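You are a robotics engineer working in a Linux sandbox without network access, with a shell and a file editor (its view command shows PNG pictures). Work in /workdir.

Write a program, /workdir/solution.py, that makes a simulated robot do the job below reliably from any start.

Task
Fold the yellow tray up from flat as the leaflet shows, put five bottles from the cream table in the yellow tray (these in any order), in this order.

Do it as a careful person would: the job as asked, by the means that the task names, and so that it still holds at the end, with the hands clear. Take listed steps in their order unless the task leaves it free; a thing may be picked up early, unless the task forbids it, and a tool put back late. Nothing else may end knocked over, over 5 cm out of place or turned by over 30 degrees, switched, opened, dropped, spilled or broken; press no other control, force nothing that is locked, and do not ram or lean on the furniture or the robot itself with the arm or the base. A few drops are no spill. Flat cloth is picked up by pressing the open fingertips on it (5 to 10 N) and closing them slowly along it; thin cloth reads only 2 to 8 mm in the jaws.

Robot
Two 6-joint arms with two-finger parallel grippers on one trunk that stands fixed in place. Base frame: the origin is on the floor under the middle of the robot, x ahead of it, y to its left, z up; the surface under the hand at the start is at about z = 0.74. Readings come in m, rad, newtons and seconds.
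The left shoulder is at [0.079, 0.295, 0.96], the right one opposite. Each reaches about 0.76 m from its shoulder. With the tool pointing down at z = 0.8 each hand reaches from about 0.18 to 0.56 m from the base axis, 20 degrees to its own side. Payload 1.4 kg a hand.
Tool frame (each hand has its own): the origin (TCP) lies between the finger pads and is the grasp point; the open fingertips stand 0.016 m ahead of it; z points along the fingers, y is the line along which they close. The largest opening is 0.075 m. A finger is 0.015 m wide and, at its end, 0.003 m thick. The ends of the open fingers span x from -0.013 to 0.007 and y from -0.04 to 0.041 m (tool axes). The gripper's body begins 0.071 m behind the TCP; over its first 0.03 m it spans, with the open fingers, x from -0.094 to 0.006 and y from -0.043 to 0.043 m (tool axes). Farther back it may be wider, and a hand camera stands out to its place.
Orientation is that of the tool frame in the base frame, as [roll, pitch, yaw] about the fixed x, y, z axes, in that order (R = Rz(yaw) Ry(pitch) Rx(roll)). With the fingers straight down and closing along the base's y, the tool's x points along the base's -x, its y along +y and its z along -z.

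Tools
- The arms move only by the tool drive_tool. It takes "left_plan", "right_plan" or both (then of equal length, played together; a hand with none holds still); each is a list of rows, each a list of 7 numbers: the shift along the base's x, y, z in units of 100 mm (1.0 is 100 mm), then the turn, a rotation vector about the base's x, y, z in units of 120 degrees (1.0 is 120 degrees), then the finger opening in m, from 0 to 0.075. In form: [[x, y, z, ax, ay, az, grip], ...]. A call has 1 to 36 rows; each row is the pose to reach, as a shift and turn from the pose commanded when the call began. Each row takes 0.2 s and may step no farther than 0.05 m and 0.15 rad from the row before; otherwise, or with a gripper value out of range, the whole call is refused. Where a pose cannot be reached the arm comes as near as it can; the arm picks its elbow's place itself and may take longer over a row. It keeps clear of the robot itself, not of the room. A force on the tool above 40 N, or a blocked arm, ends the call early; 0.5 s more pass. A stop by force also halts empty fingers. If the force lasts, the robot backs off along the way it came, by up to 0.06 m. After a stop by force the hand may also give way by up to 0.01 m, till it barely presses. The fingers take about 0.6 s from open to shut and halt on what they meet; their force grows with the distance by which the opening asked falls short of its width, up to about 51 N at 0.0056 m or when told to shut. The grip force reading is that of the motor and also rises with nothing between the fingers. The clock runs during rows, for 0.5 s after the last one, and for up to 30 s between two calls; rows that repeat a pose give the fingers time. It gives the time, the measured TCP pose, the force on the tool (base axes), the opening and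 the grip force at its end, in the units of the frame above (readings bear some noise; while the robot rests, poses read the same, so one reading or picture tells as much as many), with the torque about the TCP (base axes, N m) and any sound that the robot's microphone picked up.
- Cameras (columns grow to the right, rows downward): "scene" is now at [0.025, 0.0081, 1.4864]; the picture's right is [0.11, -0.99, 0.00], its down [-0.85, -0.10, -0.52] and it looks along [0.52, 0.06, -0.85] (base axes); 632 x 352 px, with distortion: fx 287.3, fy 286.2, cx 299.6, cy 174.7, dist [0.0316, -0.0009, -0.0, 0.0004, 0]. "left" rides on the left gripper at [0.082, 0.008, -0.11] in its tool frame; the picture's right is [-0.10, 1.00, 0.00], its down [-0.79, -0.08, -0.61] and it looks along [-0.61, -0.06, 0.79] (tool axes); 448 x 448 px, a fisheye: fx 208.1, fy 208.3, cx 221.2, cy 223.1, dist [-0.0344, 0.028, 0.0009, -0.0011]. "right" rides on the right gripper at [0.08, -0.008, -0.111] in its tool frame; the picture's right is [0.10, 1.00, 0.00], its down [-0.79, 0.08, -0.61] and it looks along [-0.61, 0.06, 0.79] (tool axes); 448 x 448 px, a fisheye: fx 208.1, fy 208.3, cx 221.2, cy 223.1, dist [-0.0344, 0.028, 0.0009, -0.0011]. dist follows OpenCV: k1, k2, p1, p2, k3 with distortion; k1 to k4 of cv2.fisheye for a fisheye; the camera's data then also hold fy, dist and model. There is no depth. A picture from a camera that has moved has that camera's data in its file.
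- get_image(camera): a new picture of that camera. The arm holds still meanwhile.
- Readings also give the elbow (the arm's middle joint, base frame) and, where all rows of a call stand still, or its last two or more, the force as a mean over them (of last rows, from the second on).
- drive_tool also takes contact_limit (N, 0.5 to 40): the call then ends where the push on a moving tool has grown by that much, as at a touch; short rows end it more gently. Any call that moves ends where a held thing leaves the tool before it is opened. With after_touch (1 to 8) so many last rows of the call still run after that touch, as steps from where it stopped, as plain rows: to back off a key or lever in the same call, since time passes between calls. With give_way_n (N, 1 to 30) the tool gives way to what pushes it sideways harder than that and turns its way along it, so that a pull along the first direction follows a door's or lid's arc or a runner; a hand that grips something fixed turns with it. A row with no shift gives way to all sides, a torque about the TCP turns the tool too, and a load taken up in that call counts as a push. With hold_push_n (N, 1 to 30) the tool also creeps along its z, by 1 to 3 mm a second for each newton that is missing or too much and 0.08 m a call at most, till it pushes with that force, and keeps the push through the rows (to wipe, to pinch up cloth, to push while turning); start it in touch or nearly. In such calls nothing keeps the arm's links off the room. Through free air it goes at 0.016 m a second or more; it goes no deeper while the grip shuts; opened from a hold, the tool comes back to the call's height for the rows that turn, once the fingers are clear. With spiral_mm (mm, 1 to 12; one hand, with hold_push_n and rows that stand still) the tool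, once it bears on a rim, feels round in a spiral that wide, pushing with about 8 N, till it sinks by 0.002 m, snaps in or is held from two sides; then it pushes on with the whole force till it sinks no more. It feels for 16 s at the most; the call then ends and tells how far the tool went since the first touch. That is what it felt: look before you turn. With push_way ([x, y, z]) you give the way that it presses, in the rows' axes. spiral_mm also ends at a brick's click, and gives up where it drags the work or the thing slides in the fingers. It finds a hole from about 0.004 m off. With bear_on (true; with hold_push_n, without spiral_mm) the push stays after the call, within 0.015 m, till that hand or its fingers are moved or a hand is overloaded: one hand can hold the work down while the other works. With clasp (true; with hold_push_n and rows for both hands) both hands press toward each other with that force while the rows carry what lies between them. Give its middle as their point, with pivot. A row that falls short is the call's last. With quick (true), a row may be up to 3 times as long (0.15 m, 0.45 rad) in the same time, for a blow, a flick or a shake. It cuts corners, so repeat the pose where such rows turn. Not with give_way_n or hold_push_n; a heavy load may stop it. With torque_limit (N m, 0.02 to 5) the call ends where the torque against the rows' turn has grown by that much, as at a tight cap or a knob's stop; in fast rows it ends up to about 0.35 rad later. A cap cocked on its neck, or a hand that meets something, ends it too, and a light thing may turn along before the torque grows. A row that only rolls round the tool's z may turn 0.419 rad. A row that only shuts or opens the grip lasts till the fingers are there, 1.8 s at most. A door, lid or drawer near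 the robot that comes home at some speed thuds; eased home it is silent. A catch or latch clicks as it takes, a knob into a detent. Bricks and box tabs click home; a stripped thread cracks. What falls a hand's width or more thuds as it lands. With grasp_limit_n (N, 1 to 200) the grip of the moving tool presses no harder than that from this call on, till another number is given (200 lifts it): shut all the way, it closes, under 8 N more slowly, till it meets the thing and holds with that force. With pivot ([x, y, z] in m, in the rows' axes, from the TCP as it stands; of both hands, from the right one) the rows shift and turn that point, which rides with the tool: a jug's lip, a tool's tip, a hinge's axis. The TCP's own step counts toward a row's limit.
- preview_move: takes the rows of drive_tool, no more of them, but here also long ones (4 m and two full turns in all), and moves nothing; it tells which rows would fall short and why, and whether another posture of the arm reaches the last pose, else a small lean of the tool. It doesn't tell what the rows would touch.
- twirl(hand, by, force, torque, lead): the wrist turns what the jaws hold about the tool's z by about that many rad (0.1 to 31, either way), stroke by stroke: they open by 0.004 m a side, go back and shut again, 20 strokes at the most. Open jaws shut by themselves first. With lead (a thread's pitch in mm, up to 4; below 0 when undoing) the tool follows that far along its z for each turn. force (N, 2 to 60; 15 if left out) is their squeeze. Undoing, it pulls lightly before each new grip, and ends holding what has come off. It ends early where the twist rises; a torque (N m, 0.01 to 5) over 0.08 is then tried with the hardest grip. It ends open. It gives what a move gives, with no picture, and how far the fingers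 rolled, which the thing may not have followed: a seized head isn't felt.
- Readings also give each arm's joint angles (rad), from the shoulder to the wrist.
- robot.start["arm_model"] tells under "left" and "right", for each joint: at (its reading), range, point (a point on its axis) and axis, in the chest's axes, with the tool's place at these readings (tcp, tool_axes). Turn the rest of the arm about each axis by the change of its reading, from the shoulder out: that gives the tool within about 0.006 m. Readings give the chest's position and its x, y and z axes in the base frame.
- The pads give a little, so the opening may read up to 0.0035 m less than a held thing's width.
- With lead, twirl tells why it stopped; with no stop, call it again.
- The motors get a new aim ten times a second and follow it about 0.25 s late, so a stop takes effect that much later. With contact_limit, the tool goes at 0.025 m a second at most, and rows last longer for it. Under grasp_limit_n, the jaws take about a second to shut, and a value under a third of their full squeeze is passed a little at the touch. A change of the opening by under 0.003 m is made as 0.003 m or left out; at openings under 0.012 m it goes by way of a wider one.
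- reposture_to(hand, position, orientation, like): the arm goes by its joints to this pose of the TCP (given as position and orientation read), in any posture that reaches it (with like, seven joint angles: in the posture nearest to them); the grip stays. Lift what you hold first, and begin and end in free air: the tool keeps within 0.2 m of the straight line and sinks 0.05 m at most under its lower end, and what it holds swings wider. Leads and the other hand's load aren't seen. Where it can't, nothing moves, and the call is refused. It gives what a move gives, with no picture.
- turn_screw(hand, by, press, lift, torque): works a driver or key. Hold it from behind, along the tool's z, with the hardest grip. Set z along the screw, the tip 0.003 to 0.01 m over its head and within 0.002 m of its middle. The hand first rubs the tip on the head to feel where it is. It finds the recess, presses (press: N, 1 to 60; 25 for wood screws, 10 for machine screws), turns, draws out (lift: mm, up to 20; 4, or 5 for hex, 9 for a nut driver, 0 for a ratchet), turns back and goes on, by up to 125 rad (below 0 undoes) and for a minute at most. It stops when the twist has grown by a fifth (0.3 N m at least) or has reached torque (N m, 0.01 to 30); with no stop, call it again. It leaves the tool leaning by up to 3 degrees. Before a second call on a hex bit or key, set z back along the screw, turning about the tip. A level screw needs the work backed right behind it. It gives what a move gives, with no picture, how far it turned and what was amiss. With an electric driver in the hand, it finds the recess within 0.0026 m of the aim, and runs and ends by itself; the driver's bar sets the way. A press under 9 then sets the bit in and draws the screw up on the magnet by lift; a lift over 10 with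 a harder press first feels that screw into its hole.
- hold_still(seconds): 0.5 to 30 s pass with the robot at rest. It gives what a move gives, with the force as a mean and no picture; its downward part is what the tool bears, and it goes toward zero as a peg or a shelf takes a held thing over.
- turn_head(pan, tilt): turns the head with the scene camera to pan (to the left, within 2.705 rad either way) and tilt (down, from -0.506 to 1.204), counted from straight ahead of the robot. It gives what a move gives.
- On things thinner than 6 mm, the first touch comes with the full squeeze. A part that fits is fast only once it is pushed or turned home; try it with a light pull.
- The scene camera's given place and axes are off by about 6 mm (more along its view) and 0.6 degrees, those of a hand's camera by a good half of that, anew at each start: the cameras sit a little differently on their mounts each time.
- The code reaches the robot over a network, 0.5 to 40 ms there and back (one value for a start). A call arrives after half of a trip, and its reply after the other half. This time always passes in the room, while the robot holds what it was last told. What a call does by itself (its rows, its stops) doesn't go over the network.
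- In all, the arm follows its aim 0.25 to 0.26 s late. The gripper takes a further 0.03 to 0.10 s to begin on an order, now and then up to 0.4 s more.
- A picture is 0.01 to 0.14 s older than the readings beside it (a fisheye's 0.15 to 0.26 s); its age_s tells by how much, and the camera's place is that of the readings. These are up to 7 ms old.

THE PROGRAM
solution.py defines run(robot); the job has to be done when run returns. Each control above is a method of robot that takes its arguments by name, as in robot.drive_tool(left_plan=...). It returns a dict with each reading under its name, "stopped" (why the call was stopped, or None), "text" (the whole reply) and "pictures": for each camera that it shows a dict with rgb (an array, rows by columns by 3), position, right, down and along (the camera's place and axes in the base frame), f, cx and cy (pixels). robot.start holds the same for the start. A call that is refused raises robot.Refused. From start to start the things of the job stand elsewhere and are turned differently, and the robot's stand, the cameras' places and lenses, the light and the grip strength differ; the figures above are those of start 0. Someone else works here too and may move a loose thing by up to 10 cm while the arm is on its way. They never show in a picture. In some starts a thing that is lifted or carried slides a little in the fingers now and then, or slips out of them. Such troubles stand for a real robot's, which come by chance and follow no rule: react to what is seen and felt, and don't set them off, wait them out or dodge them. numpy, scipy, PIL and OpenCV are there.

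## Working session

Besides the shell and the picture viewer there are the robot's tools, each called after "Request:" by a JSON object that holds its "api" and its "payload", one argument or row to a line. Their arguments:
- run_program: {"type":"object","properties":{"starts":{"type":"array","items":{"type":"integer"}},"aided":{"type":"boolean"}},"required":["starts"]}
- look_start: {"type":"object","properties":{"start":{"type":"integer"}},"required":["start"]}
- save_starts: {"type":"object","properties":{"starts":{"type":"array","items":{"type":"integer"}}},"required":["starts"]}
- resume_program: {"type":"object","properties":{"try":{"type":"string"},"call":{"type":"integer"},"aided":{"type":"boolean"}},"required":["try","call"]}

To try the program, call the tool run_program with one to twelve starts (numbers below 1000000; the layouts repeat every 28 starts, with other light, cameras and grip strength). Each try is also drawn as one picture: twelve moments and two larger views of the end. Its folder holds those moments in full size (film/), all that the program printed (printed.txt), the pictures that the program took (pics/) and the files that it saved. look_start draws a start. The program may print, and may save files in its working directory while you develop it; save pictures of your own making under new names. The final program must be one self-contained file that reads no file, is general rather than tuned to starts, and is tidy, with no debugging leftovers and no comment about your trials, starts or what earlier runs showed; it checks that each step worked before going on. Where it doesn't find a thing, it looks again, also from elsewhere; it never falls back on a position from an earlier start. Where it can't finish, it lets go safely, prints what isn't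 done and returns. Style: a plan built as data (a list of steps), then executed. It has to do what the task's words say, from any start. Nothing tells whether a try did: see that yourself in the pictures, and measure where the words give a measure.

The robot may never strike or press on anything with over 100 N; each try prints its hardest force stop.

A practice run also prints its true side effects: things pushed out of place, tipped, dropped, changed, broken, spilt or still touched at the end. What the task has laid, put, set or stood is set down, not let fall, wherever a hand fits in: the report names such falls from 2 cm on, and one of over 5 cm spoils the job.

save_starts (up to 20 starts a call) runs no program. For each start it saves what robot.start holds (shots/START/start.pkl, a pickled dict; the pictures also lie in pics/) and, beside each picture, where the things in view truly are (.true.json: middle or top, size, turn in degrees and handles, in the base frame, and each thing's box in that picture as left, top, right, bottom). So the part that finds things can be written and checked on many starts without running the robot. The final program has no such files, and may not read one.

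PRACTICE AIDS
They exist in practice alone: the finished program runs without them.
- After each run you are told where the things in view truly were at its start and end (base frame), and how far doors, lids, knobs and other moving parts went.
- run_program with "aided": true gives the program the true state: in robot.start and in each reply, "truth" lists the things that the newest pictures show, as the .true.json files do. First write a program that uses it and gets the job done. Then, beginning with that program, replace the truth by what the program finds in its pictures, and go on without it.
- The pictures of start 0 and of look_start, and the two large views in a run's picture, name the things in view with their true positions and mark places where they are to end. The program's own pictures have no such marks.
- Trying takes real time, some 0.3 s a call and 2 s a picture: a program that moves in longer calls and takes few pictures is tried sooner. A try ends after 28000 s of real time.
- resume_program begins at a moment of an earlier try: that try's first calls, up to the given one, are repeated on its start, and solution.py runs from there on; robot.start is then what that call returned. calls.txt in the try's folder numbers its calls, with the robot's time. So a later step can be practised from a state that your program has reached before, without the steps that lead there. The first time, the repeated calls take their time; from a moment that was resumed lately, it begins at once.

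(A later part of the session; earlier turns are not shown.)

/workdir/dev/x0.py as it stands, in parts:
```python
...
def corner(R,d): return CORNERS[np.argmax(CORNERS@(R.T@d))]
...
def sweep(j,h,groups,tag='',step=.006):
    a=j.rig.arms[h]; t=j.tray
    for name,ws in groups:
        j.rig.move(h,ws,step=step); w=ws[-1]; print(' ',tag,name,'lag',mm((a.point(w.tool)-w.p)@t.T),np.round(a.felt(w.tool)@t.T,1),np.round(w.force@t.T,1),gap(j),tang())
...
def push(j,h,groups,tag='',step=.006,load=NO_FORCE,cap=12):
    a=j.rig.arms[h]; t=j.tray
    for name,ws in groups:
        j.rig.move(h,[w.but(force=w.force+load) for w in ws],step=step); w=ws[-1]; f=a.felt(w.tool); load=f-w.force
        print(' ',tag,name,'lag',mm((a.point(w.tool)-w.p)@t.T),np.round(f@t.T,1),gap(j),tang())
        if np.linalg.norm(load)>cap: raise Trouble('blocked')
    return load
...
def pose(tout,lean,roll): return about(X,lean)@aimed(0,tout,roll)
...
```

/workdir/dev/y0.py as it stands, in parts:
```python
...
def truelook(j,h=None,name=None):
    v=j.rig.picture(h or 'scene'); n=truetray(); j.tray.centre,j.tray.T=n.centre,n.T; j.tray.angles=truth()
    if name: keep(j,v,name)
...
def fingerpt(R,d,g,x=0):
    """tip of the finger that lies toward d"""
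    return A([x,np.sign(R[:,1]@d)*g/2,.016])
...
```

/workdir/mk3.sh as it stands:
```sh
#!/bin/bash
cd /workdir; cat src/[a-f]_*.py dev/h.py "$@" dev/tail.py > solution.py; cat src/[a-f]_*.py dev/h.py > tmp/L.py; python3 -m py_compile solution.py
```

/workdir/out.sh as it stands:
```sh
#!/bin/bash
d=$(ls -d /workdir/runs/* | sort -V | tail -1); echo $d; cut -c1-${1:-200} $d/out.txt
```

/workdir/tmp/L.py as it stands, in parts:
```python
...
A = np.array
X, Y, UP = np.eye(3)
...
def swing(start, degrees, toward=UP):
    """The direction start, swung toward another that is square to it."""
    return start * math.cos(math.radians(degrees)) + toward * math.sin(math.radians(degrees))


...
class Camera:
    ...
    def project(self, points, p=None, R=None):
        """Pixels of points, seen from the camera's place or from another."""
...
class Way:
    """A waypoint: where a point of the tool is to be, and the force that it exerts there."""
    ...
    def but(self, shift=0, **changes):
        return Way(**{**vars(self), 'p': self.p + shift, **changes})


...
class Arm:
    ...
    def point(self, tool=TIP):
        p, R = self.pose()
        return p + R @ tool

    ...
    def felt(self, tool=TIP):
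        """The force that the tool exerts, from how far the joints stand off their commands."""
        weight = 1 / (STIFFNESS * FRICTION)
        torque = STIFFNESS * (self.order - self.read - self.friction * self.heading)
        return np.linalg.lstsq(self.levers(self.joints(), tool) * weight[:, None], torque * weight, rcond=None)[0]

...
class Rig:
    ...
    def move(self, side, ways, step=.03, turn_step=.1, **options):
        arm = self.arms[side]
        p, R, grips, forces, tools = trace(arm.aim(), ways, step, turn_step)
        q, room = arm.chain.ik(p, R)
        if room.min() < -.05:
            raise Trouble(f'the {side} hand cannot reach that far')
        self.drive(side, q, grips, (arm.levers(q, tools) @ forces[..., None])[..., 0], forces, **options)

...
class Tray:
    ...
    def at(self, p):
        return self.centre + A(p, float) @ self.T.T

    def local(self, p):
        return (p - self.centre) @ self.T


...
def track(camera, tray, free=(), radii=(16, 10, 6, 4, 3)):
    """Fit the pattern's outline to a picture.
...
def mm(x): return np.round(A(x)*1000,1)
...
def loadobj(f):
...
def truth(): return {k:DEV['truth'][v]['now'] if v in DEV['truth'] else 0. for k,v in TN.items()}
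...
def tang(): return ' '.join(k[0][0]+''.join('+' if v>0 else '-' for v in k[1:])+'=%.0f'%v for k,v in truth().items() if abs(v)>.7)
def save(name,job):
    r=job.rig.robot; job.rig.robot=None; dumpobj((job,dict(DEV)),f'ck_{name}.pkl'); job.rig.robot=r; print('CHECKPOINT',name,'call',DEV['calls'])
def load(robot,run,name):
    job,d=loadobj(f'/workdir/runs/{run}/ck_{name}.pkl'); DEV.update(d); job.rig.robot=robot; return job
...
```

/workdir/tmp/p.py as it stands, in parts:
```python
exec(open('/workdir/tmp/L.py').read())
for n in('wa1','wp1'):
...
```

View /workdir/tmp/m.png

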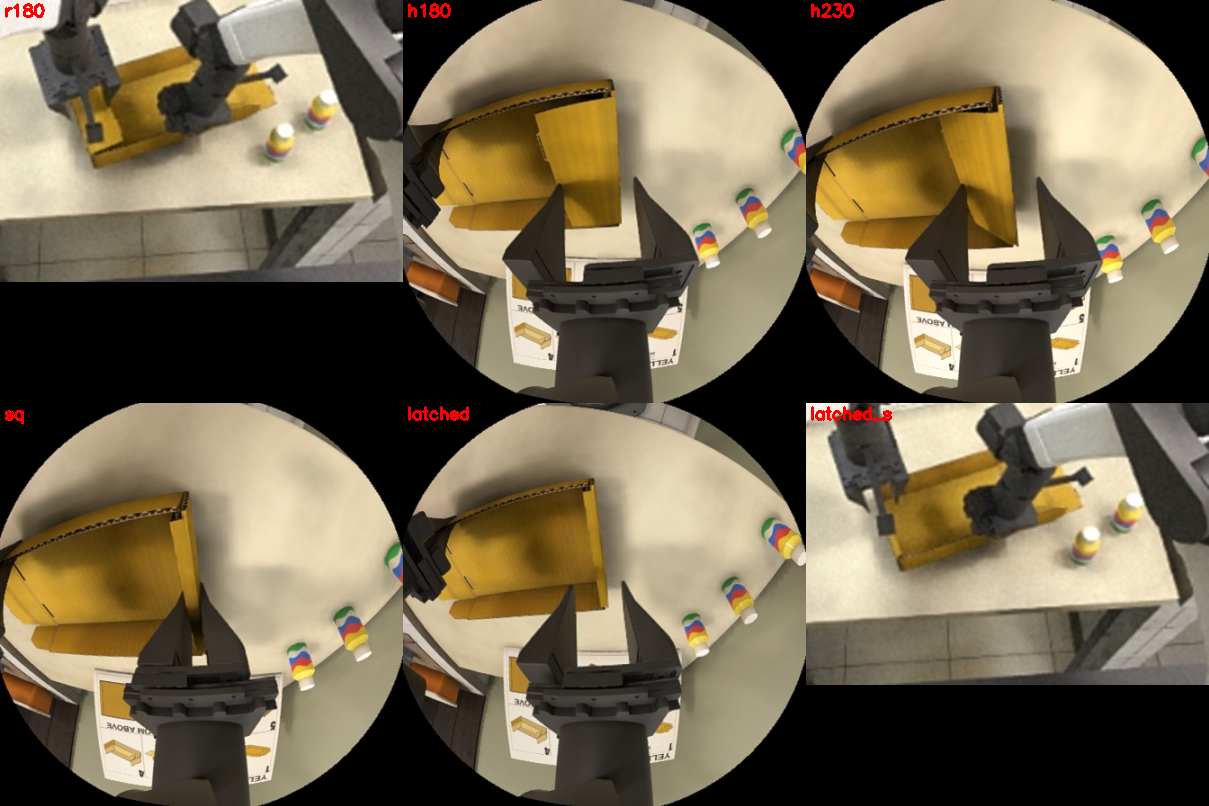

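```bash
cd /workdir
cat > dev/y1.py <<'EOF'
def run(robot):
    j=load(robot,'063_start19','end1'); t=j.tray; h='left'; a=j.rig.arms[h]; e=1
    R=t.T@pose(10,0,0); w=Way(t.at([0,e*.110,.022]),R,.03)
    sweep(j,h,[('down',[w.but(UP*.04),w]),('sq',[w.but(grip=.002,rows=5),w.but(grip=.002,rows=3)])]+[(F,[w.but(grip=.002,force=-UP*F,rows=3)]) for F in(4,8,12,16,20,0)],step=.012); print(j.rig.clicks)
    sweep(j,h,[('open',[w.but(grip=.03,rows=4),w.but(UP*.05,grip=.03)])]); truelook(j,h,'a')
    w=Way(t.at([0,e*.109,.052]),R,0,tool=corner(R,-UP))
    sweep(j,h,[('over',[w.but(UP*.02,rows=4),w.but(rows=2)])]+[(F,[w.but(force=-UP*F,rows=3)]) for F in(4,8,12,16,20,0)]+[('off',[w.but(UP*.03)])],step=.012); print(j.rig.clicks); truelook(j,h,'b'); print(tang())
EOF
./mk3.sh dev/x0.py dev/x1.py dev/y0.py dev/y2.py dev/y1.py
```

```text
(no output)
```

Request:
{"api": "resume_program", "payload": {
  "try": "063_start19",
  "call": 217,
  "aided": true
}}

```text
start 19: the program ran to its end; ended at 350 s after 19 calls; force stops 0; side effects: stall tray is still touched; stall tray back is still touched; picture: runs/064_start19/film.png
truly, at the start (base frame, m): yellow tray middle [0.431, 0.049, 0.741], turned 98.0 degrees; bottle middle [0.46, 0.326, 0.778], turned -20.0 degrees; yellow tray inside top [0.427, 0.049, 0.743], turned 98.0 degrees; bottle middle [0.596, 0.3, 0.778], turned 58.0 degrees; bottle middle [0.374, -0.218, 0.778], turned 150.0 degrees; bottle middle [0.341, 0.332, 0.778], turned -94.0 degrees; bottle middle [0.428, -0.296, 0.778], turned -58.0 degrees; yellow tray left back ear middle [0.359, -0.103, 0.741], turned to 0.0 degrees (shut 90.0, open 0.0); yellow tray right back ear middle [0.321, 0.176, 0.741], turned to 0.0 degrees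 (shut 90.0, open 0.0); yellow tray right wall top middle [0.408, 0.212, 0.741], turned to 0.0 degrees (shut 90.0, open 0.0); yellow tray right inner wall middle [0.405, 0.239, 0.741], turned to 0.0 degrees (shut 90.0, open 0.0); yellow tray right outer wall middle [0.412, 0.185, 0.741], turned to 0.0 degrees (shut 90.0, open 0.0); yellow tray back wall middle [0.338, 0.036, 0.741], turned to 0.0 degrees (shut 90.0, open 0.0); yellow tray left outer wall middle [0.449, -0.087, 0.741], turned to 0.0 degrees (shut 90.0, open 0.0); yellow tray left wall top middle [0.453, -0.114, 0.741], turned to 0.0 degrees (shut 90.0, open 0.0); yellow tray left inner wall middle [0.457, -0.141, 0.741], turned to 0.0 degrees (shut 90.0, open 0.0)
truly, at the end (base frame, m): yellow tray middle [0.464, -0.013, 0.741], turned 107.0 degrees; bottle middle [0.557, 0.295, 0.778], turned 45.0 degrees; yellow tray inside top [0.46, -0.014, 0.743], turned 107.0 degrees; bottle middle [0.341, 0.332, 0.778], turned -94.0 degrees; bottle middle [0.374, -0.218, 0.778], turned 150.0 degrees; bottle middle [0.428, -0.296, 0.778], turned -58.0 degrees; bottle middle [0.46, 0.326, 0.778], turned -20.0 degrees; yellow tray right inner wall middle [0.429, 0.099, 0.79], turned to 64.9 degrees (shut 90.0, open 0.0); yellow tray right wall top middle [0.422, 0.122, 0.783], turned to 52.4 degrees (shut 90.0, open 0.0); yellow tray back wall middle [0.397, -0.034, 0.766], turned to 87.0 degrees (shut 90.0, open 0.0); yellow tray left back ear middle [0.438, -0.168, 0.764], turned to 0.8 degrees (shut 90.0, open 0.0); yellow tray right front ear middle [0.471, 0.104, 0.768], turned to 89.3 degrees (shut 90.0, open 0.0); yellow tray right outer wall middle [0.426, 0.109, 0.761], turned to 52.2 degrees (shut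 90.0, open 0.0); yellow tray right back ear middle [0.394, 0.08, 0.766], turned to 90.0 degrees (shut 90.0, open 0.0); yellow tray left outer wall middle [0.504, -0.145, 0.742], turned to 0.4 degrees (shut 90.0, open 0.0); yellow tray left wall top middle [0.512, -0.171, 0.742], turned to 0.7 degrees (shut 90.0, open 0.0)
truly, parts that move: yellow tray left back ear turns from 90 (shut) to 0 (open) degrees: 0 at the start, 0 to 0.8 on the way, 0.8 at the end; yellow tray right back ear turns from 90 (shut) to 0 (open) degrees: 0 at the start, 0 to 106.8 on the way, 90 at the end; yellow tray right wall top turns from 90 (shut) to 0 (open) degrees: 0 at the start, 0 to 98.4 on the way, 52.4 at the end; yellow tray right inner wall turns from 90 (shut) to 0 (open) degrees: 0 at the start, 0 to 110.8 on the way, 64.9 at the end; yellow tray right outer wall turns from 90 (shut) to 0 (open) degrees: 0 at the start, 0 to 91.3 on the way, 52.2 at the end; yellow tray back wall turns from 90 (shut) to 0 (open) degrees: 0 at the start, 0 to 87.1 on the way, 87 at the end; yellow tray left outer wall turns from 90 (shut) to 0 (open) degrees: 0 at the start, 0 to 0.4 on the way, 0.4 at the end; yellow tray left wall top turns from 90 (shut) to 0 (open) degrees: 0 at the start, 0 to 0.8 on the way, 0.7 at the end
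```

```bash
cd /workdir; ./out.sh 260| sed 's/ e+-=-1 e--=1//; s/ t-=1//' | tail -n 28
```

```text
/workdir/runs/064_start19
   down lag [ 0.5  1.4 -1. ] [-0.1 -0.1  0.2] [0. 0. 0.] 69 w+=78 w-=87 e++=90 e-+=90 o+=90 t+=70 i+=106
   sq lag [ 0.3  0.8 -2.2] [-0.1  0.1  0.8] [0. 0. 0.] 69 w+=78 w-=87 e++=90 e-+=90 o+=90 t+=69 i+=111
   4 lag [ 0.6  1.6 -2.9] [-0.2  0.1 -2.9] [ 0.  0. -4.] 69 w+=78 w-=87 e++=90 e-+=90 o+=90 t+=69 i+=111
   8 lag [ 0.   1.5 -3.7] [-0.2  0.1 -6.6] [ 0.  0. -8.] 69 w+=78 w-=87 e++=90 e-+=90 o+=90 t+=69 i+=111
   12 lag [-0.2  1.7 -4.1] [ -0.3   0.2 -10.2] [  0.   0. -12.] 69 w+=78 w-=87 e++=90 e-+=90 o+=90 t+=69 i+=111
   16 lag [-0.5  0.9 -4.5] [ -0.2   0.3 -14.3] [  0.   0. -16.] 68 w+=78 w-=87 e++=90 e-+=90 o+=90 t+=69 i+=111
   20 lag [-0.7  2.3 -5.7] [ -0.3   0.3 -17.8] [  0.   0. -20.] 69 w+=78 w-=87 e++=90 e-+=90 o+=90 t+=70 i+=111
   0 lag [ 0.8  1.3 -2.2] [-0.2  0.1  0.9] [0. 0. 0.] 69 w+=78 w-=87 e++=90 e-+=90 o+=90 t+=70 i+=111
0
   open lag [-0.7  2.7 -2.7] [-0.  -0.1  1.2] [0. 0. 0.] 75 w+=78 w-=87 e++=86 e-+=89 o+=52 t+=54 i+=62
   over lag [0.3 0.7 4.6] [ 0.1 -0.3 -1.4] [0. 0. 0.] 73 w+=78 w-=87 e++=86 e-+=89 o+=52 t+=55 i+=64
   4 lag [0.4 0.6 1.4] [-0.1 -0.1 -3.7] [ 0.  0. -4.] 72 w+=78 w-=87 e++=87 e-+=89 o+=52 t+=55 i+=67
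   8 lag [ 0.1 -0.1  1.4] [-0.   0.  -7.5] [ 0.  0. -8.] 72 w+=78 w-=87 e++=87 e-+=89 o+=52 t+=55 i+=67
   12 lag [0.1 0.5 0.6] [ -0.1   0.  -11.2] [  0.   0. -12.] 72 w+=78 w-=87 e++=87 e-+=89 o+=52 t+=55 i+=67
   16 lag [-0.2  0.8 -0.6] [ -0.1   0.  -15.3] [  0.   0. -16.] 72 w+=78 w-=87 e++=88 e-+=90 o+=52 t+=54 i+=68
   20 lag [-1.4  0.7 -2.3] [ -0.1   0.2 -18.2] [  0.   0. -20.] 71 w+=78 w-=87 e++=89 e-+=90 o+=53 t+=52 i+=70
   0 lag [0.4 0.7 2.2] [ 0.  -0.1 -0.6] [0. 0. 0.] 73 w+=78 w-=87 e++=89 e-+=90 o+=53 t+=52 i+=70
   off lag [ 0.5  1.2 -0.9] [-0.  -0.1 -0.3] [0. 0. 0.] 83 w+=78 w-=87 e++=89 e-+=90 o+=52 t+=52 i+=65
0
w+=78 w-=87 e++=89 e-+=90 o+=52 t+=52 i+=65
cpu 0 s
```

```bash
cd /workdir; ls runs/05[0-6]_start19/*.pkl runs/03*_start19/x_*.pkl | tr '\n' ' ' | cut -c1-1500; cat > tmp/q.py <<'EOF'
exec(open('/workdir/tmp/L.py').read())
import sys
ims=[]
for f in sys.argv[1:]:
    d=loadobj(f); cam,t=d['cam'],d['tray']; t.angles=d['truth']; p,R,an,n=track(cam,t); print(n)
    s=.0002; us=np.arange(.09,.13,s); vs=np.arange(-.075,.075,s)
    P=np.stack([*np.meshgrid(vs,us),np.full((len(us),len(vs)),.003)],-1); px=cam.project(P,p,R).astype(np.float32)
    im=cv2.remap(cam.rgb,px[...,0],px[...,1],cv2.INTER_CUBIC)[:,:,::-1].copy()
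    for u in(100,105,110,115): y=int((u/1000-.09)/s); im[y,:20]=(0,0,255); cv2.putText(im,str(u),(22,y+4),0,.4,(0,0,255),1)
    for v in range(-60,61,10): x=int((v/1000+.075)/s); im[:10,x]=(0,0,255); cv2.putText(im,str(v),(x-8,22),0,.35,(0,0,255),1)
    ims.append(im)
cv2.imwrite('/workdir/tmp/m.png',np.vstack(ims))
EOF

```

```text
runs/031_start19/x_r0.pkl runs/031_start19/x_r1.pkl runs/031_start19/x_r2.pkl runs/031_start19/x_r3.pkl runs/031_start19/x_r4.pkl runs/031_start19/x_r5.pkl runs/031_start19/x_r6.pkl runs/031_start19/x_r7.pkl runs/031_start19/x_r8.pkl runs/031_start19/x_r9.pkl runs/031_start19/x_s.pkl runs/032_start19/x_l1.pkl runs/033_start19/x_l1.pkl runs/035_start19/x_flat1.pkl runs/035_start19/x_over1.pkl runs/035_start19/x_rel1.pkl runs/035_start19/x_scoop1.pkl runs/035_start19/x_swing1.pkl runs/035_start19/x_up1.pkl runs/036_start19/x_raised1.pkl runs/036_start19/x_root1.pkl runs/036_start19/x_under1.pkl runs/036_start19/x_wedge1.pkl runs/038_start19/x_rel.pkl runs/038_start19/x_scoop1.pkl runs/051_start19/ck_far.pkl runs/051_start19/x_free1.pkl runs/051_start19/x_let1.pkl runs/051_start19/x_top1.pkl runs/052_start19/ck_far.pkl runs/052_start19/x_free1.pkl runs/052_start19/x_let1.pkl runs/052_start19/x_top1.pkl runs/053_start19/ck_pinch.pkl runs/053_start19/x_wa1.pkl runs/053_start19/x_wp1.pkl runs/054_start19/ck_far.pkl runs/054_start19/ck_pinch.pkl runs/054_start19/x_rel.pkl runs/054_start19/x_wa1.pkl runs/054_start19/x_wp1.pkl runs/054_start19/x_wtop1.pkl runs/055_start19/ck_near.pkl runs/055_start19/x_earpinch.pkl runs/055_start19/x_eartop.pkl runs/055_start19/x_rel.pkl runs/055_start19/x_wa-1.pkl runs/056_start19/ck_held.pkl runs/056_start19/x_ear11.pkl runs/056_start19/x_earp11.pkl runs/056_start19/x_wa-1.pkl runs/056_start19/x_wp-1.pkl 
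```

```bash
cd /workdir; python3 tmp/q.py runs/031_start19/x_r1.pkl runs/031_start19/x_r3.pkl runs/032_start19/x_l1.pkl runs/035_start19/x_scoop1.pkl
```

```text
Traceback (most recent call last):
  File "/workdir/tmp/q.py", line 5, in <module>
    d=loadobj(f); cam,t=d['cam'],d['tray']; t.angles=d['truth']; p,R,an,n=track(cam,t); print(n)
                                 ~^^^^^^^^
KeyError: 'tray'
```

View /workdir/tmp/m.png

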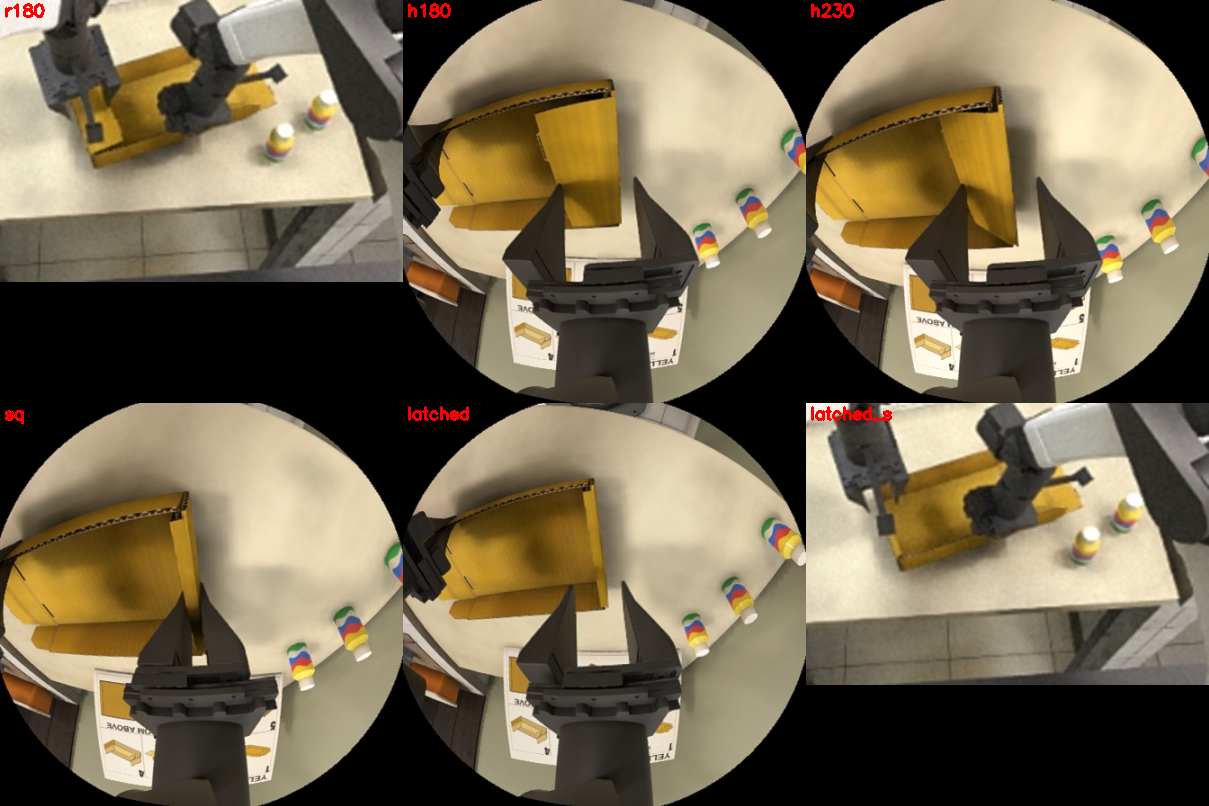

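```bash
cd /workdir; python3 tmp/q.py runs/032_start19/x_l1.pkl runs/035_start19/x_scoop1.pkl runs/036_start19/x_root1.pkl && python3 - <<'EOF'
import cv2,numpy as np
a=cv2.imread('/workdir/tmp/m.png')
ims=[cv2.resize(cv2.imread(f'/workdir/runs/063_start19/x_{n}.png')[70:250,130:260],None,fx=600/180,fy=600/180,interpolation=cv2.INTER_CUBIC) for n in('latched',)]
cv2.imwrite('/workdir/tmp/m.png',np.hstack([a[:600]]+ims))
EOF
```

```text
125
96
80
```

View /workdir/tmp/m.png

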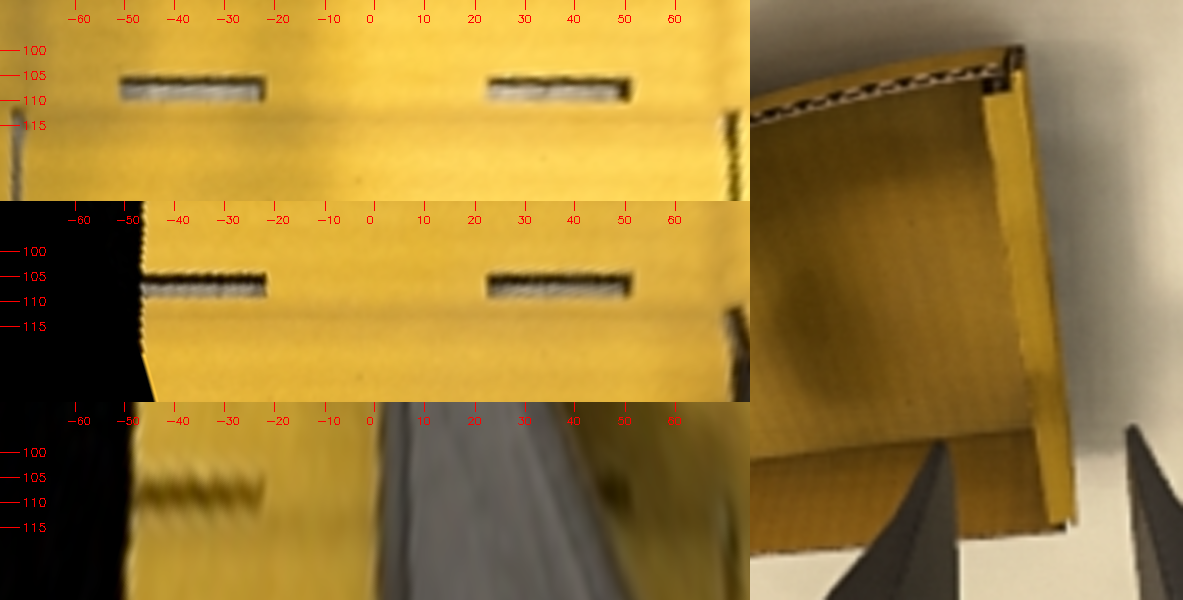

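```bash
cd /workdir; cat >> dev/y2.py <<'EOF'
def tab(e):
    an=truth(); o,tp,i=[an[k,e] for k in('outer','top','inner')]; c=np.radians(np.cumsum([o,tp,i])); L=A([48.5,6.5,50])
    return 'o %.1f t %.1f i %.1f tab u %.1f z %.1f'%(o,tp,i,113+L@np.cos(c),1.5+L@np.sin(c))
EOF
cat > dev/y1.py <<'EOF'
def run(robot):
    j=load(robot,'063_start19','over'); t=j.tray; h='left'; a=j.rig.arms[h]; e=1; r=.035
    d=e*Y; C=A([0,e*.110,.051]); Rl=pose(10,0,0)
    def over(ph,m):
        p=C+swing(UP,ph,-d)*r+swing(d,ph)*.0052; g=min(.06,.1145+m-p@d)
        return Way(t.at(p),t.T@Rl,g,tool=fingerpt(Rl,-d,g))
    l=push(j,h,[(ph,[over(ph,m).but(rows=2)]) for ph,m in((105,.02),(120,.018),(135,.012),(145,.004),(152,0))],load=a.felt(over(140,0).tool),cap=16); print(tab(e)); save('near',j)
    w=Way(t.at([0,e*.109,.02]),t.T@Rl,0,rows=3)
    for F in(5,5,7,7,9,9,12,12,16,16,22):
        j.rig.move(h,[w.but(rows=5)],grasp_limit_n=F); print(F,a.width,j.rig.reply[h+'_gripper_force'],np.round(a.felt()@t.T,1),mm(t.local(a.point())),tab(e),j.rig.clicks)
EOF
./mk3.sh dev/x0.py dev/x1.py dev/y0.py dev/y2.py dev/y1.py
```

```text
(no output)
```

Request:
{"api": "resume_program", "payload": {
  "try": "063_start19",
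  "call": 199,
  "aided": true
}}

```text
start 19: the program ran to its end; ended at 334 s after 17 calls; force stops 0; side effects: stall tray is still touched; stall tray back is still touched; stall tray right side is still touched; stall tray right inner is still touched; picture: runs/065_start19/film.png
truly, at the start (base frame, m): yellow tray middle [0.431, 0.049, 0.741], turned 98.0 degrees; bottle middle [0.46, 0.326, 0.778], turned -20.0 degrees; yellow tray inside top [0.427, 0.049, 0.743], turned 98.0 degrees; bottle middle [0.596, 0.3, 0.778], turned 58.0 degrees; bottle middle [0.374, -0.218, 0.778], turned 150.0 degrees; bottle middle [0.341, 0.332, 0.778], turned -94.0 degrees; bottle middle [0.428, -0.296, 0.778], turned -58.0 degrees; yellow tray left back ear middle [0.359, -0.103, 0.741], turned to 0.0 degrees (shut 90.0, open 0.0); yellow tray right back ear middle [0.321, 0.176, 0.741], turned to 0.0 degrees (shut 90.0, open 0.0); yellow tray right wall top middle [0.408, 0.212, 0.741], turned to 0.0 degrees (shut 90.0, open 0.0); yellow tray right inner wall middle [0.405, 0.239, 0.741], turned to 0.0 degrees (shut 90.0, open 0.0); yellow tray right outer wall middle [0.412, 0.185, 0.741], turned to 0.0 degrees (shut 90.0, open 0.0); yellow tray back wall middle [0.338, 0.036, 0.741], turned to 0.0 degrees (shut 90.0, open 0.0); yellow tray left outer wall middle [0.449, -0.087, 0.741], turned to 0.0 degrees (shut 90.0, open 0.0); yellow tray left wall top middle [0.453, -0.114, 0.741], turned to 0.0 degrees (shut 90.0, open 0.0); yellow tray left inner wall middle [0.457, -0.141, 0.741], turned to 0.0 degrees (shut 90.0, open 0.0)
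truly, at the end (base frame, m): yellow tray middle [0.464, -0.013, 0.742], turned 107.0 degrees; bottle middle [0.557, 0.295, 0.778], turned 45.0 degrees; yellow tray inside top [0.46, -0.015, 0.743], turned 107.0 degrees; bottle middle [0.341, 0.332, 0.778], turned -94.0 degrees; bottle middle [0.374, -0.218, 0.778], turned 150.0 degrees; bottle middle [0.428, -0.296, 0.778], turned -58.0 degrees; bottle middle [0.46, 0.326, 0.778], turned -20.0 degrees; yellow tray right wall top middle [0.432, 0.092, 0.789], turned to 93.7 degrees (shut 90.0, open 0.0); yellow tray right inner wall middle [0.436, 0.081, 0.767], turned to 65.5 degrees (shut 90.0, open 0.0); yellow tray right outer wall middle [0.431, 0.095, 0.766], turned to 89.5 degrees (shut 90.0, open 0.0); yellow tray right back ear middle [0.394, 0.08, 0.766], turned to 89.7 degrees (shut 90.0, open 0.0); yellow tray back wall middle [0.397, -0.034, 0.766], turned to 87.0 degrees (shut 90.0, open 0.0); yellow tray left back ear middle [0.439, -0.168, 0.764], turned to 0.8 degrees (shut 90.0, open 0.0); yellow tray left outer wall middle [0.504, -0.145, 0.742], turned to 0.4 degrees (shut 90.0, open 0.0); yellow tray left wall top middle [0.512, -0.171, 0.742], turned to 0.7 degrees (shut 90.0, open 0.0); yellow tray front wall middle [0.532, 0.007, 0.766], turned to 85.4 degrees (shut 90.0, open 0.0)
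truly, parts that move: yellow tray left back ear turns from 90 (shut) to 0 (open) degrees: 0 at the start, 0 to 0.8 on the way, 0.8 at the end; yellow tray right back ear turns from 90 (shut) to 0 (open) degrees: 0 at the start, 0 to 106.8 on the way, 89.7 at the end; yellow tray right wall top turns from 90 (shut) to 0 (open) degrees: 0 at the start, 0 to 99 on the way, 93.7 at the end; yellow tray right inner wall turns from 90 (shut) to 0 (open) degrees: 0 at the start, 0 to 65.5 on the way, 65.5 at the end; yellow tray right outer wall turns from 90 (shut) to 0 (open) degrees: 0 at the start, 0 to 91.3 on the way, 89.5 at the end; yellow tray back wall turns from 90 (shut) to 0 (open) degrees: 0 at the start, 0 to 87.1 on the way, 87 at the end; yellow tray left outer wall turns from 90 (shut) to 0 (open) degrees: 0 at the start, 0 to 0.4 on the way, 0.4 at the end; yellow tray left wall top turns from 90 (shut) to 0 (open) degrees: 0 at the start, 0 to 0.8 on the way, 0.7 at the end
```

```bash
cd /workdir; ./out.sh 260| sed 's/ e+-=-1 e--=1//; s/ t-=1//' | tail -n 28
```

```text
/workdir/runs/065_start19
   105 lag [ 2.1 -5.1  4. ] [ 0.7  1.  -2.4] 51 w+=78 w-=87 e++=99 e-+=97 o+=91 t+=77 i+=20
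   120 lag [ 2.6 -1.4 -1.5] [ 0.2  1.5 -1. ] 57 w+=78 w-=87 e++=92 e-+=90 o+=89 t+=98 i+=18
   135 lag [ 2.6 -1.9  5.8] [ 0.   1.3 -2.1] 60 w+=86 w-=87 e++=92 e-+=90 o+=89 t+=99 i+=23
   145 lag [-0.5  3.9  2.7] [-0.   0.5 -2.7] 62 w+=86 w-=87 e++=92 e-+=90 o+=90 t+=99 i+=39
   note: 204 ['stopped in row 2 (left hand): the held thing left the tool; the commanded pose is now the measured one']
   152 lag [1.9 4.  3.6] [-0.2 -0.7 -5. ] 61 w+=86 w-=87 e++=92 e-+=90 o+=90 t+=99 i+=52
o 90.5 t 99.0 i 52.2 tab u 82.5 z 4.9
CHECKPOINT near call 205
5 0.0216 3.8 [ 0.2  0.2 -0.7] [ -0.4 107.   22.4] o 90.4 t 98.5 i 57.3 tab u 86.1 z 3.2 0
5 0.0214 3.0 [ 0.2  0.2 -0.7] [ -0.4 107.   22.4] o 90.3 t 98.6 i 57.4 tab u 86.2 z 3.2 0
7 0.0204 6.8 [ 0.3  0.3 -0.3] [ -0.5 107.2  23. ] o 89.4 t 97.6 i 60.0 tab u 87.5 z 3.2 0
7 0.0204 6.4 [ 0.3  0.3 -0.3] [ -0.5 107.2  23. ] o 89.4 t 97.6 i 60.0 tab u 87.5 z 3.2 0
9 0.0204 6.9 [ 0.3  0.3 -0.3] [ -0.5 107.2  23. ] o 89.3 t 97.7 i 60.0 tab u 87.6 z 3.2 0
9 0.0204 6.5 [ 0.3  0.3 -0.4] [ -0.5 107.3  23. ] o 89.3 t 97.7 i 60.0 tab u 87.6 z 3.2 0
12 0.0204 10.3 [ 0.3  0.3 -0.4] [ -0.5 107.3  23. ] o 89.2 t 97.5 i 60.5 tab u 87.8 z 3.1 0
12 0.0202 10.0 [ 0.3  0.3 -0.4] [ -0.5 107.3  23. ] o 89.1 t 97.5 i 60.5 tab u 87.8 z 3.2 0
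16 0.0198 15.5 [ 0.3  0.3 -0.4] [ -0.5 107.3  23. ] o 89.1 t 96.5 i 62.0 tab u 88.2 z 3.1 0
16 0.0198 15.2 [ 0.2  0.2 -0.4] [  0.1 107.9  23. ] o 89.1 t 96.4 i 62.2 tab u 88.3 z 3.1 0
22 0.0192 20.2 [ 0.3  0.3 -0.4] [ -0.1 107.5  23. ] o 89.5 t 93.7 i 65.5 tab u 88.8 z 3.1 0
cpu 0 s
```

```bash
cd /workdir; cat > dev/y1.py <<'EOF'
def run(robot):
    j=load(robot,'065_start19','near'); t=j.tray; h='left'; a=j.rig.arms[h]; e=1
    Rl=pose(10,0,0); w=Way(t.at([0,e*.109,.024]),t.T@Rl,0,rows=3)
    def go(F,dz=0,D=0):
        j.rig.move(h,[w.but(-UP*dz,rows=4,force=-UP*D)],grasp_limit_n=F); print(F,dz,D,a.width,j.rig.reply[h+'_gripper_force'],np.round(a.felt()@t.T,1),mm(t.local(a.point())),tab(e),j.rig.clicks)
    for F in(30,40,200,200,30,15,10,8,8): go(F)
    save('sq',j)
    for F,dz,D in((8,0,4),(8,.003,6),(8,.006,8),(12,.006,10),(12,.009,12),(16,.009,16),(16,.012,16)): go(F,dz,D)
EOF
./mk3.sh dev/x0.py dev/x1.py dev/y0.py dev/y2.py dev/y1.py
```

```text
(no output)
```

Request:
{"api": "resume_program", "payload": {
  "try": "065_start19",
  "call": 205,
  "aided": true
}}

```text
start 19: the program ran to its end; ended at 339 s after 16 calls; force stops 0; side effects: stall tray is still touched; stall tray back is still touched; stall tray right side is still touched; stall tray right inner is still touched; picture: runs/066_start19/film.png
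truly, at the start (base frame, m): yellow tray middle [0.431, 0.049, 0.741], turned 98.0 degrees; bottle middle [0.46, 0.326, 0.778], turned -20.0 degrees; yellow tray inside top [0.427, 0.049, 0.743], turned 98.0 degrees; bottle middle [0.596, 0.3, 0.778], turned 58.0 degrees; bottle middle [0.374, -0.218, 0.778], turned 150.0 degrees; bottle middle [0.341, 0.332, 0.778], turned -94.0 degrees; bottle middle [0.428, -0.296, 0.778], turned -58.0 degrees; yellow tray left back ear middle [0.359, -0.103, 0.741], turned to 0.0 degrees (shut 90.0, open 0.0); yellow tray right back ear middle [0.321, 0.176, 0.741], turned to 0.0 degrees (shut 90.0, open 0.0); yellow tray right wall top middle [0.408, 0.212, 0.741], turned to 0.0 degrees (shut 90.0, open 0.0); yellow tray right inner wall middle [0.405, 0.239, 0.741], turned to 0.0 degrees (shut 90.0, open 0.0); yellow tray right outer wall middle [0.412, 0.185, 0.741], turned to 0.0 degrees (shut 90.0, open 0.0); yellow tray back wall middle [0.338, 0.036, 0.741], turned to 0.0 degrees (shut 90.0, open 0.0); yellow tray left outer wall middle [0.449, -0.087, 0.741], turned to 0.0 degrees (shut 90.0, open 0.0); yellow tray left wall top middle [0.453, -0.114, 0.741], turned to 0.0 degrees (shut 90.0, open 0.0); yellow tray left inner wall middle [0.457, -0.141, 0.741], turned to 0.0 degrees (shut 90.0, open 0.0)
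truly, at the end (base frame, m): yellow tray middle [0.465, -0.015, 0.742], turned 107.0 degrees; bottle middle [0.557, 0.295, 0.778], turned 45.0 degrees; yellow tray inside top [0.461, -0.016, 0.743], turned 107.0 degrees; bottle middle [0.341, 0.332, 0.778], turned -94.0 degrees; bottle middle [0.374, -0.218, 0.778], turned 150.0 degrees; bottle middle [0.428, -0.296, 0.778], turned -58.0 degrees; bottle middle [0.46, 0.326, 0.778], turned -20.0 degrees; yellow tray right inner wall middle [0.434, 0.088, 0.768], turned to 111.6 degrees (shut 90.0, open 0.0); yellow tray right wall top middle [0.433, 0.091, 0.791], turned to 68.4 degrees (shut 90.0, open 0.0); yellow tray right outer wall middle [0.432, 0.094, 0.766], turned to 90.0 degrees (shut 90.0, open 0.0); yellow tray right front ear middle [0.472, 0.103, 0.767], turned to 89.7 degrees (shut 90.0, open 0.0); yellow tray right back ear middle [0.395, 0.079, 0.766], turned to 89.7 degrees (shut 90.0, open 0.0); yellow tray back wall middle [0.398, -0.035, 0.766], turned to 86.9 degrees (shut 90.0, open 0.0); yellow tray left back ear middle [0.439, -0.169, 0.765], turned to 0.8 degrees (shut 90.0, open 0.0); yellow tray left outer wall middle [0.505, -0.146, 0.742], turned to 0.4 degrees (shut 90.0, open 0.0); yellow tray left wall top middle [0.513, -0.172, 0.742], turned to 0.7 degrees (shut 90.0, open 0.0)
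truly, parts that move: yellow tray left back ear turns from 90 (shut) to 0 (open) degrees: 0 at the start, 0 to 0.8 on the way, 0.8 at the end; yellow tray right back ear turns from 90 (shut) to 0 (open) degrees: 0 at the start, 0 to 99.5 on the way, 89.7 at the end; yellow tray right wall top turns from 90 (shut) to 0 (open) degrees: 0 at the start, 0 to 99 on the way, 68.4 at the end; yellow tray right inner wall turns from 90 (shut) to 0 (open) degrees: 0 at the start, 0 to 111.8 on the way, 111.6 at the end; yellow tray right outer wall turns from 90 (shut) to 0 (open) degrees: 0 at the start, 0 to 90.9 on the way, 90 at the end; yellow tray back wall turns from 90 (shut) to 0 (open) degrees: 0 at the start, 0 to 87 on the way, 86.9 at the end; yellow tray left outer wall turns from 90 (shut) to 0 (open) degrees: 0 at the start, 0 to 0.4 on the way, 0.4 at the end; yellow tray left wall top turns from 90 (shut) to 0 (open) degrees: 0 at the start, 0 to 0.7 on the way, 0.7 at the end
```

```bash
cd /workdir; ./out.sh 260| sed 's/ e+-=-1 e--=1//; s/ t-=1//' | tail -n 28
```

```text
/workdir/runs/066_start19
30 0 0 0.0164 25.6 [0.3 0.5 0.6] [ -1.2 108.3  24.1] o 90.2 t 81.1 i 83.0 tab u 92.9 z 2.8 0
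40 0 0 0.0158 31.2 [0.2 0.6 0.7] [ -0.8 107.9  24.1] o 90.5 t 79.0 i 86.0 tab u 93.7 z 2.8 0
200 0 0 0.0086 25.6 [0.2 0.1 0.5] [ -1.4 110.1  23.8] o 90.0 t 68.2 i 111.8 tab u 107.0 z 2.4 0
200 0 0 0.0086 25.6 [0.2 0.1 0.5] [ -1.4 110.1  23.8] o 90.0 t 68.2 i 111.8 tab u 107.0 z 2.4 0
30 0 0 0.0084 40.6 [0.2 0.2 0.4] [ -1.  109.2  24.6] o 90.0 t 68.2 i 111.8 tab u 107.0 z 2.4 0
15 0 0 0.0084 40.9 [0.1 0.2 0.4] [ -0.7 109.5  24.6] o 90.0 t 68.2 i 111.8 tab u 107.0 z 2.4 0
10 0 0 0.0084 41.0 [0.1 0.1 0.3] [ -0.1 110.1  24.6] o 90.0 t 68.2 i 111.8 tab u 107.0 z 2.4 0
8 0 0 0.0084 41.0 [0.1 0.1 0.3] [ -0.1 110.1  24.6] o 90.0 t 68.2 i 111.8 tab u 107.0 z 2.4 0
8 0 0 0.0084 40.9 [0.1 0.1 0.3] [ -0.1 110.1  24.6] o 90.0 t 68.2 i 111.8 tab u 107.0 z 2.4 0
CHECKPOINT sq call 214
8 0 4 0.0084 40.5 [ 0.1  0.2 -2.6] [ -1.9 110.7  22.9] o 90.0 t 68.2 i 111.8 tab u 107.0 z 2.4 0
8 0.003 6 0.0084 40.6 [ 0.2 -0.1 -6.8] [  0.2 109.4  25.9] o 90.0 t 68.2 i 111.8 tab u 107.0 z 2.4 0
8 0.006 8 0.0084 40.4 [  0.4  -0.5 -10.7] [  0.1 110.   25.2] o 90.1 t 68.3 i 111.7 tab u 107.0 z 2.4 0
12 0.006 10 0.0084 40.6 [  0.5  -0.4 -12.5] [ -0.6 109.5  24.8] o 90.1 t 68.3 i 111.7 tab u 107.0 z 2.4 0
12 0.009 12 0.0084 40.8 [  0.7  -0.7 -15.8] [ -0.7 109.5  24.2] o 90.1 t 68.4 i 111.6 tab u 107.0 z 2.4 0
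16 0.009 16 0.0084 40.5 [  0.5  -0.8 -19.8] [  0.3 111.   23.4] o 90.0 t 68.4 i 111.6 tab u 107.0 z 2.4 0
16 0.012 16 0.0084 41.0 [  0.7  -0.9 -21. ] [ -0.1 110.2  23.4] o 90.0 t 68.4 i 111.6 tab u 107.0 z 2.4 0
cpu 0 s
```

```bash
cd /workdir; cat > dev/y1.py <<'EOF'
def run(robot):
    j=load(robot,'066_start19','sq'); t=j.tray; h='left'; a=j.rig.arms[h]; e=1
    Rl=pose(10,0,0); w=Way(t.at([0,e*.109,.024]),t.T@Rl,0,rows=3)
    def go(F,g,dz=0,D=0):
        j.rig.move(h,[w.but(-UP*dz,rows=1,force=-UP*D,grip=g),w.but(-UP*dz,rows=4,force=-UP*D,grip=g)],grasp_limit_n=F); print(F,g,dz,D,a.width,j.rig.reply[h+'_gripper_force'],np.round(a.felt()@t.T,1),mm(t.local(a.point())),tab(e),j.rig.clicks)
    for c in((200,.013),(200,.013),(5,0),(5,0),(7,0),(7,0),(7,0,.003,3),(7,0,.006,5),(200,.013),(200,.0105),(200,.0105),(200,.0105,.003,4),(200,.013),(200,.0095),(200,.0095,.003,4),(200,.0095,.006,8)): go(*c)
EOF
./mk3.sh dev/x0.py dev/x1.py dev/y0.py dev/y2.py dev/y1.py
```

```text
(no output)
```

Request:
{"api": "resume_program", "payload": {
  "try": "066_start19",
  "call": 214,
  "aided": true
}}

```text
start 19: the program ran to its end; ended at 355 s after 16 calls; force stops 0; side effects: stall tray is still touched; stall tray back is still touched; stall tray right side is still touched; stall tray right inner is still touched; picture: runs/067_start19/film.png
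truly, at the start (base frame, m): yellow tray middle [0.431, 0.049, 0.741], turned 98.0 degrees; bottle middle [0.46, 0.326, 0.778], turned -20.0 degrees; yellow tray inside top [0.427, 0.049, 0.743], turned 98.0 degrees; bottle middle [0.596, 0.3, 0.778], turned 58.0 degrees; bottle middle [0.374, -0.218, 0.778], turned 150.0 degrees; bottle middle [0.341, 0.332, 0.778], turned -94.0 degrees; bottle middle [0.428, -0.296, 0.778], turned -58.0 degrees; yellow tray left back ear middle [0.359, -0.103, 0.741], turned to 0.0 degrees (shut 90.0, open 0.0); yellow tray right back ear middle [0.321, 0.176, 0.741], turned to 0.0 degrees (shut 90.0, open 0.0); yellow tray right wall top middle [0.408, 0.212, 0.741], turned to 0.0 degrees (shut 90.0, open 0.0); yellow tray right inner wall middle [0.405, 0.239, 0.741], turned to 0.0 degrees (shut 90.0, open 0.0); yellow tray right outer wall middle [0.412, 0.185, 0.741], turned to 0.0 degrees (shut 90.0, open 0.0); yellow tray back wall middle [0.338, 0.036, 0.741], turned to 0.0 degrees (shut 90.0, open 0.0); yellow tray left outer wall middle [0.449, -0.087, 0.741], turned to 0.0 degrees (shut 90.0, open 0.0); yellow tray left wall top middle [0.453, -0.114, 0.741], turned to 0.0 degrees (shut 90.0, open 0.0); yellow tray left inner wall middle [0.457, -0.141, 0.741], turned to 0.0 degrees (shut 90.0, open 0.0)
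truly, at the end (base frame, m): yellow tray middle [0.465, -0.014, 0.742], turned 107.0 degrees; bottle middle [0.557, 0.295, 0.778], turned 45.0 degrees; yellow tray inside top [0.461, -0.015, 0.743], turned 107.0 degrees; bottle middle [0.341, 0.332, 0.778], turned -94.0 degrees; bottle middle [0.374, -0.218, 0.778], turned 150.0 degrees; bottle middle [0.428, -0.296, 0.778], turned -58.0 degrees; bottle middle [0.46, 0.326, 0.778], turned -20.0 degrees; yellow tray right outer wall middle [0.432, 0.094, 0.766], turned to 89.6 degrees (shut 90.0, open 0.0); yellow tray right inner wall middle [0.434, 0.088, 0.767], turned to 98.0 degrees (shut 90.0, open 0.0); yellow tray right wall top middle [0.433, 0.091, 0.79], turned to 82.5 degrees (shut 90.0, open 0.0); yellow tray right front ear middle [0.47, 0.103, 0.765], turned to 89.6 degrees (shut 90.0, open 0.0); yellow tray right back ear middle [0.395, 0.08, 0.766], turned to 89.6 degrees (shut 90.0, open 0.0); yellow tray back wall middle [0.398, -0.035, 0.766], turned to 87.0 degrees (shut 90.0, open 0.0); yellow tray left back ear middle [0.44, -0.169, 0.764], turned to 0.8 degrees (shut 90.0, open 0.0); yellow tray left outer wall middle [0.506, -0.146, 0.742], turned to 0.4 degrees (shut 90.0, open 0.0); yellow tray left wall top middle [0.514, -0.172, 0.742], turned to 0.7 degrees (shut 90.0, open 0.0)
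truly, parts that move: yellow tray left back ear turns from 90 (shut) to 0 (open) degrees: 0 at the start, 0 to 0.8 on the way, 0.8 at the end; yellow tray right back ear turns from 90 (shut) to 0 (open) degrees: 0 at the start, 0 to 90 on the way, 89.6 at the end; yellow tray right wall top turns from 90 (shut) to 0 (open) degrees: 0 at the start, 0 to 99 on the way, 82.5 at the end; yellow tray right inner wall turns from 90 (shut) to 0 (open) degrees: 0 at the start, 0 to 111.8 on the way, 98 at the end; yellow tray right outer wall turns from 90 (shut) to 0 (open) degrees: 0 at the start, 0 to 90.5 on the way, 89.6 at the end; yellow tray back wall turns from 90 (shut) to 0 (open) degrees: 0 at the start, 0 to 87.2 on the way, 87 at the end; yellow tray left outer wall turns from 90 (shut) to 0 (open) degrees: 0 at the start, 0 to 0.4 on the way, 0.4 at the end; yellow tray left wall top turns from 90 (shut) to 0 (open) degrees: 0 at the start, 0 to 0.7 on the way, 0.7 at the end
```

```bash
cd /workdir; ./out.sh 260| sed 's/ e+-=-1 e--=1//; s/ t-=1//' | tail -n 28
```

```text
/workdir/runs/067_start19
200 0.013 0 0 0.0128 2.0 [0.1 0.3 0.4] [  0.  109.1  24.6] o 89.3 t 69.7 i 103.1 tab u 100.7 z 2.8 0
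200 0.013 0 0 0.0128 1.5 [0.1 0.3 0.4] [  0.  109.1  24.6] o 89.3 t 69.8 i 103.1 tab u 100.7 z 2.8 0
5 0 0 0 0.009 8.7 [0.1 0.2 0.7] [ -0.4 110.   24.2] o 90.0 t 69.6 i 110.5 tab u 107.0 z 2.3 0
5 0 0 0 0.009 8.6 [0.1 0.2 0.7] [ -0.4 110.   24.2] o 90.0 t 69.6 i 110.5 tab u 107.0 z 2.3 0
7 0 0 0 0.009 8.9 [0.1 0.2 0.8] [ -0.6 110.3  24.6] o 90.0 t 69.6 i 110.5 tab u 107.0 z 2.3 0
7 0 0 0 0.009 8.8 [0.1 0.2 0.8] [ -0.6 110.3  24.6] o 90.0 t 69.6 i 110.5 tab u 107.0 z 2.3 0
7 0 0.003 3 0.0092 9.1 [ 0.2 -0.2 -3.9] [  0.8 110.1  25.9] o 89.9 t 71.7 i 108.4 tab u 106.9 z 2.1 0
7 0 0.006 5 0.0092 9.1 [ 0.4 -0.3 -7.1] [  0.1 109.5  25.2] o 89.7 t 76.6 i 103.7 tab u 106.9 z 1.5 0
200 0.013 0 0 0.0132 0.0 [0.1 0.3 2. ] [ -1.6 111.1  22.1] o 89.5 t 76.9 i 102.0 tab u 105.7 z 1.5 0
200 0.0105 0 0 0.0104 0.3 [0.1 0.2 1.8] [ -1.8 112.   22.1] o 89.5 t 77.1 i 101.9 tab u 105.8 z 1.5 0
200 0.0105 0 0 0.0104 0.0 [0.1 0.2 1.8] [ -1.8 112.   22.1] o 89.5 t 77.1 i 101.9 tab u 105.8 z 1.5 0
   note: 226 ['heard: click, click']
200 0.0105 0.003 4 0.0104 0.4 [-0.3  0.5 -0.6] [ -0.7 110.8  14.6] o 89.5 t 80.5 i 98.6 tab u 105.8 z 1.1 1
200 0.013 0 0 0.0134 0.0 [ 0.3 -0.1  1.1] [ -3.6 113.2  17.1] o 89.5 t 80.5 i 98.5 tab u 105.7 z 1.1 1
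200 0.0095 0 0 0.0096 4.0 [ 0.3 -0.1  0.7] [ -2.5 112.2  19.1] o 89.6 t 80.9 i 99.5 tab u 106.9 z 1.1 1
200 0.0095 0.003 4 0.0096 3.9 [ 0.3 -0.1 -4.6] [ -1.8 110.9  20.7] o 89.6 t 80.9 i 99.5 tab u 106.9 z 1.1 1
200 0.0095 0.006 8 0.0096 3.7 [-0.   0.4 -6.2] [ -1.7 109.9  11.5] o 89.6 t 82.5 i 98.0 tab u 107.0 z 0.9 1
cpu 0 s
```

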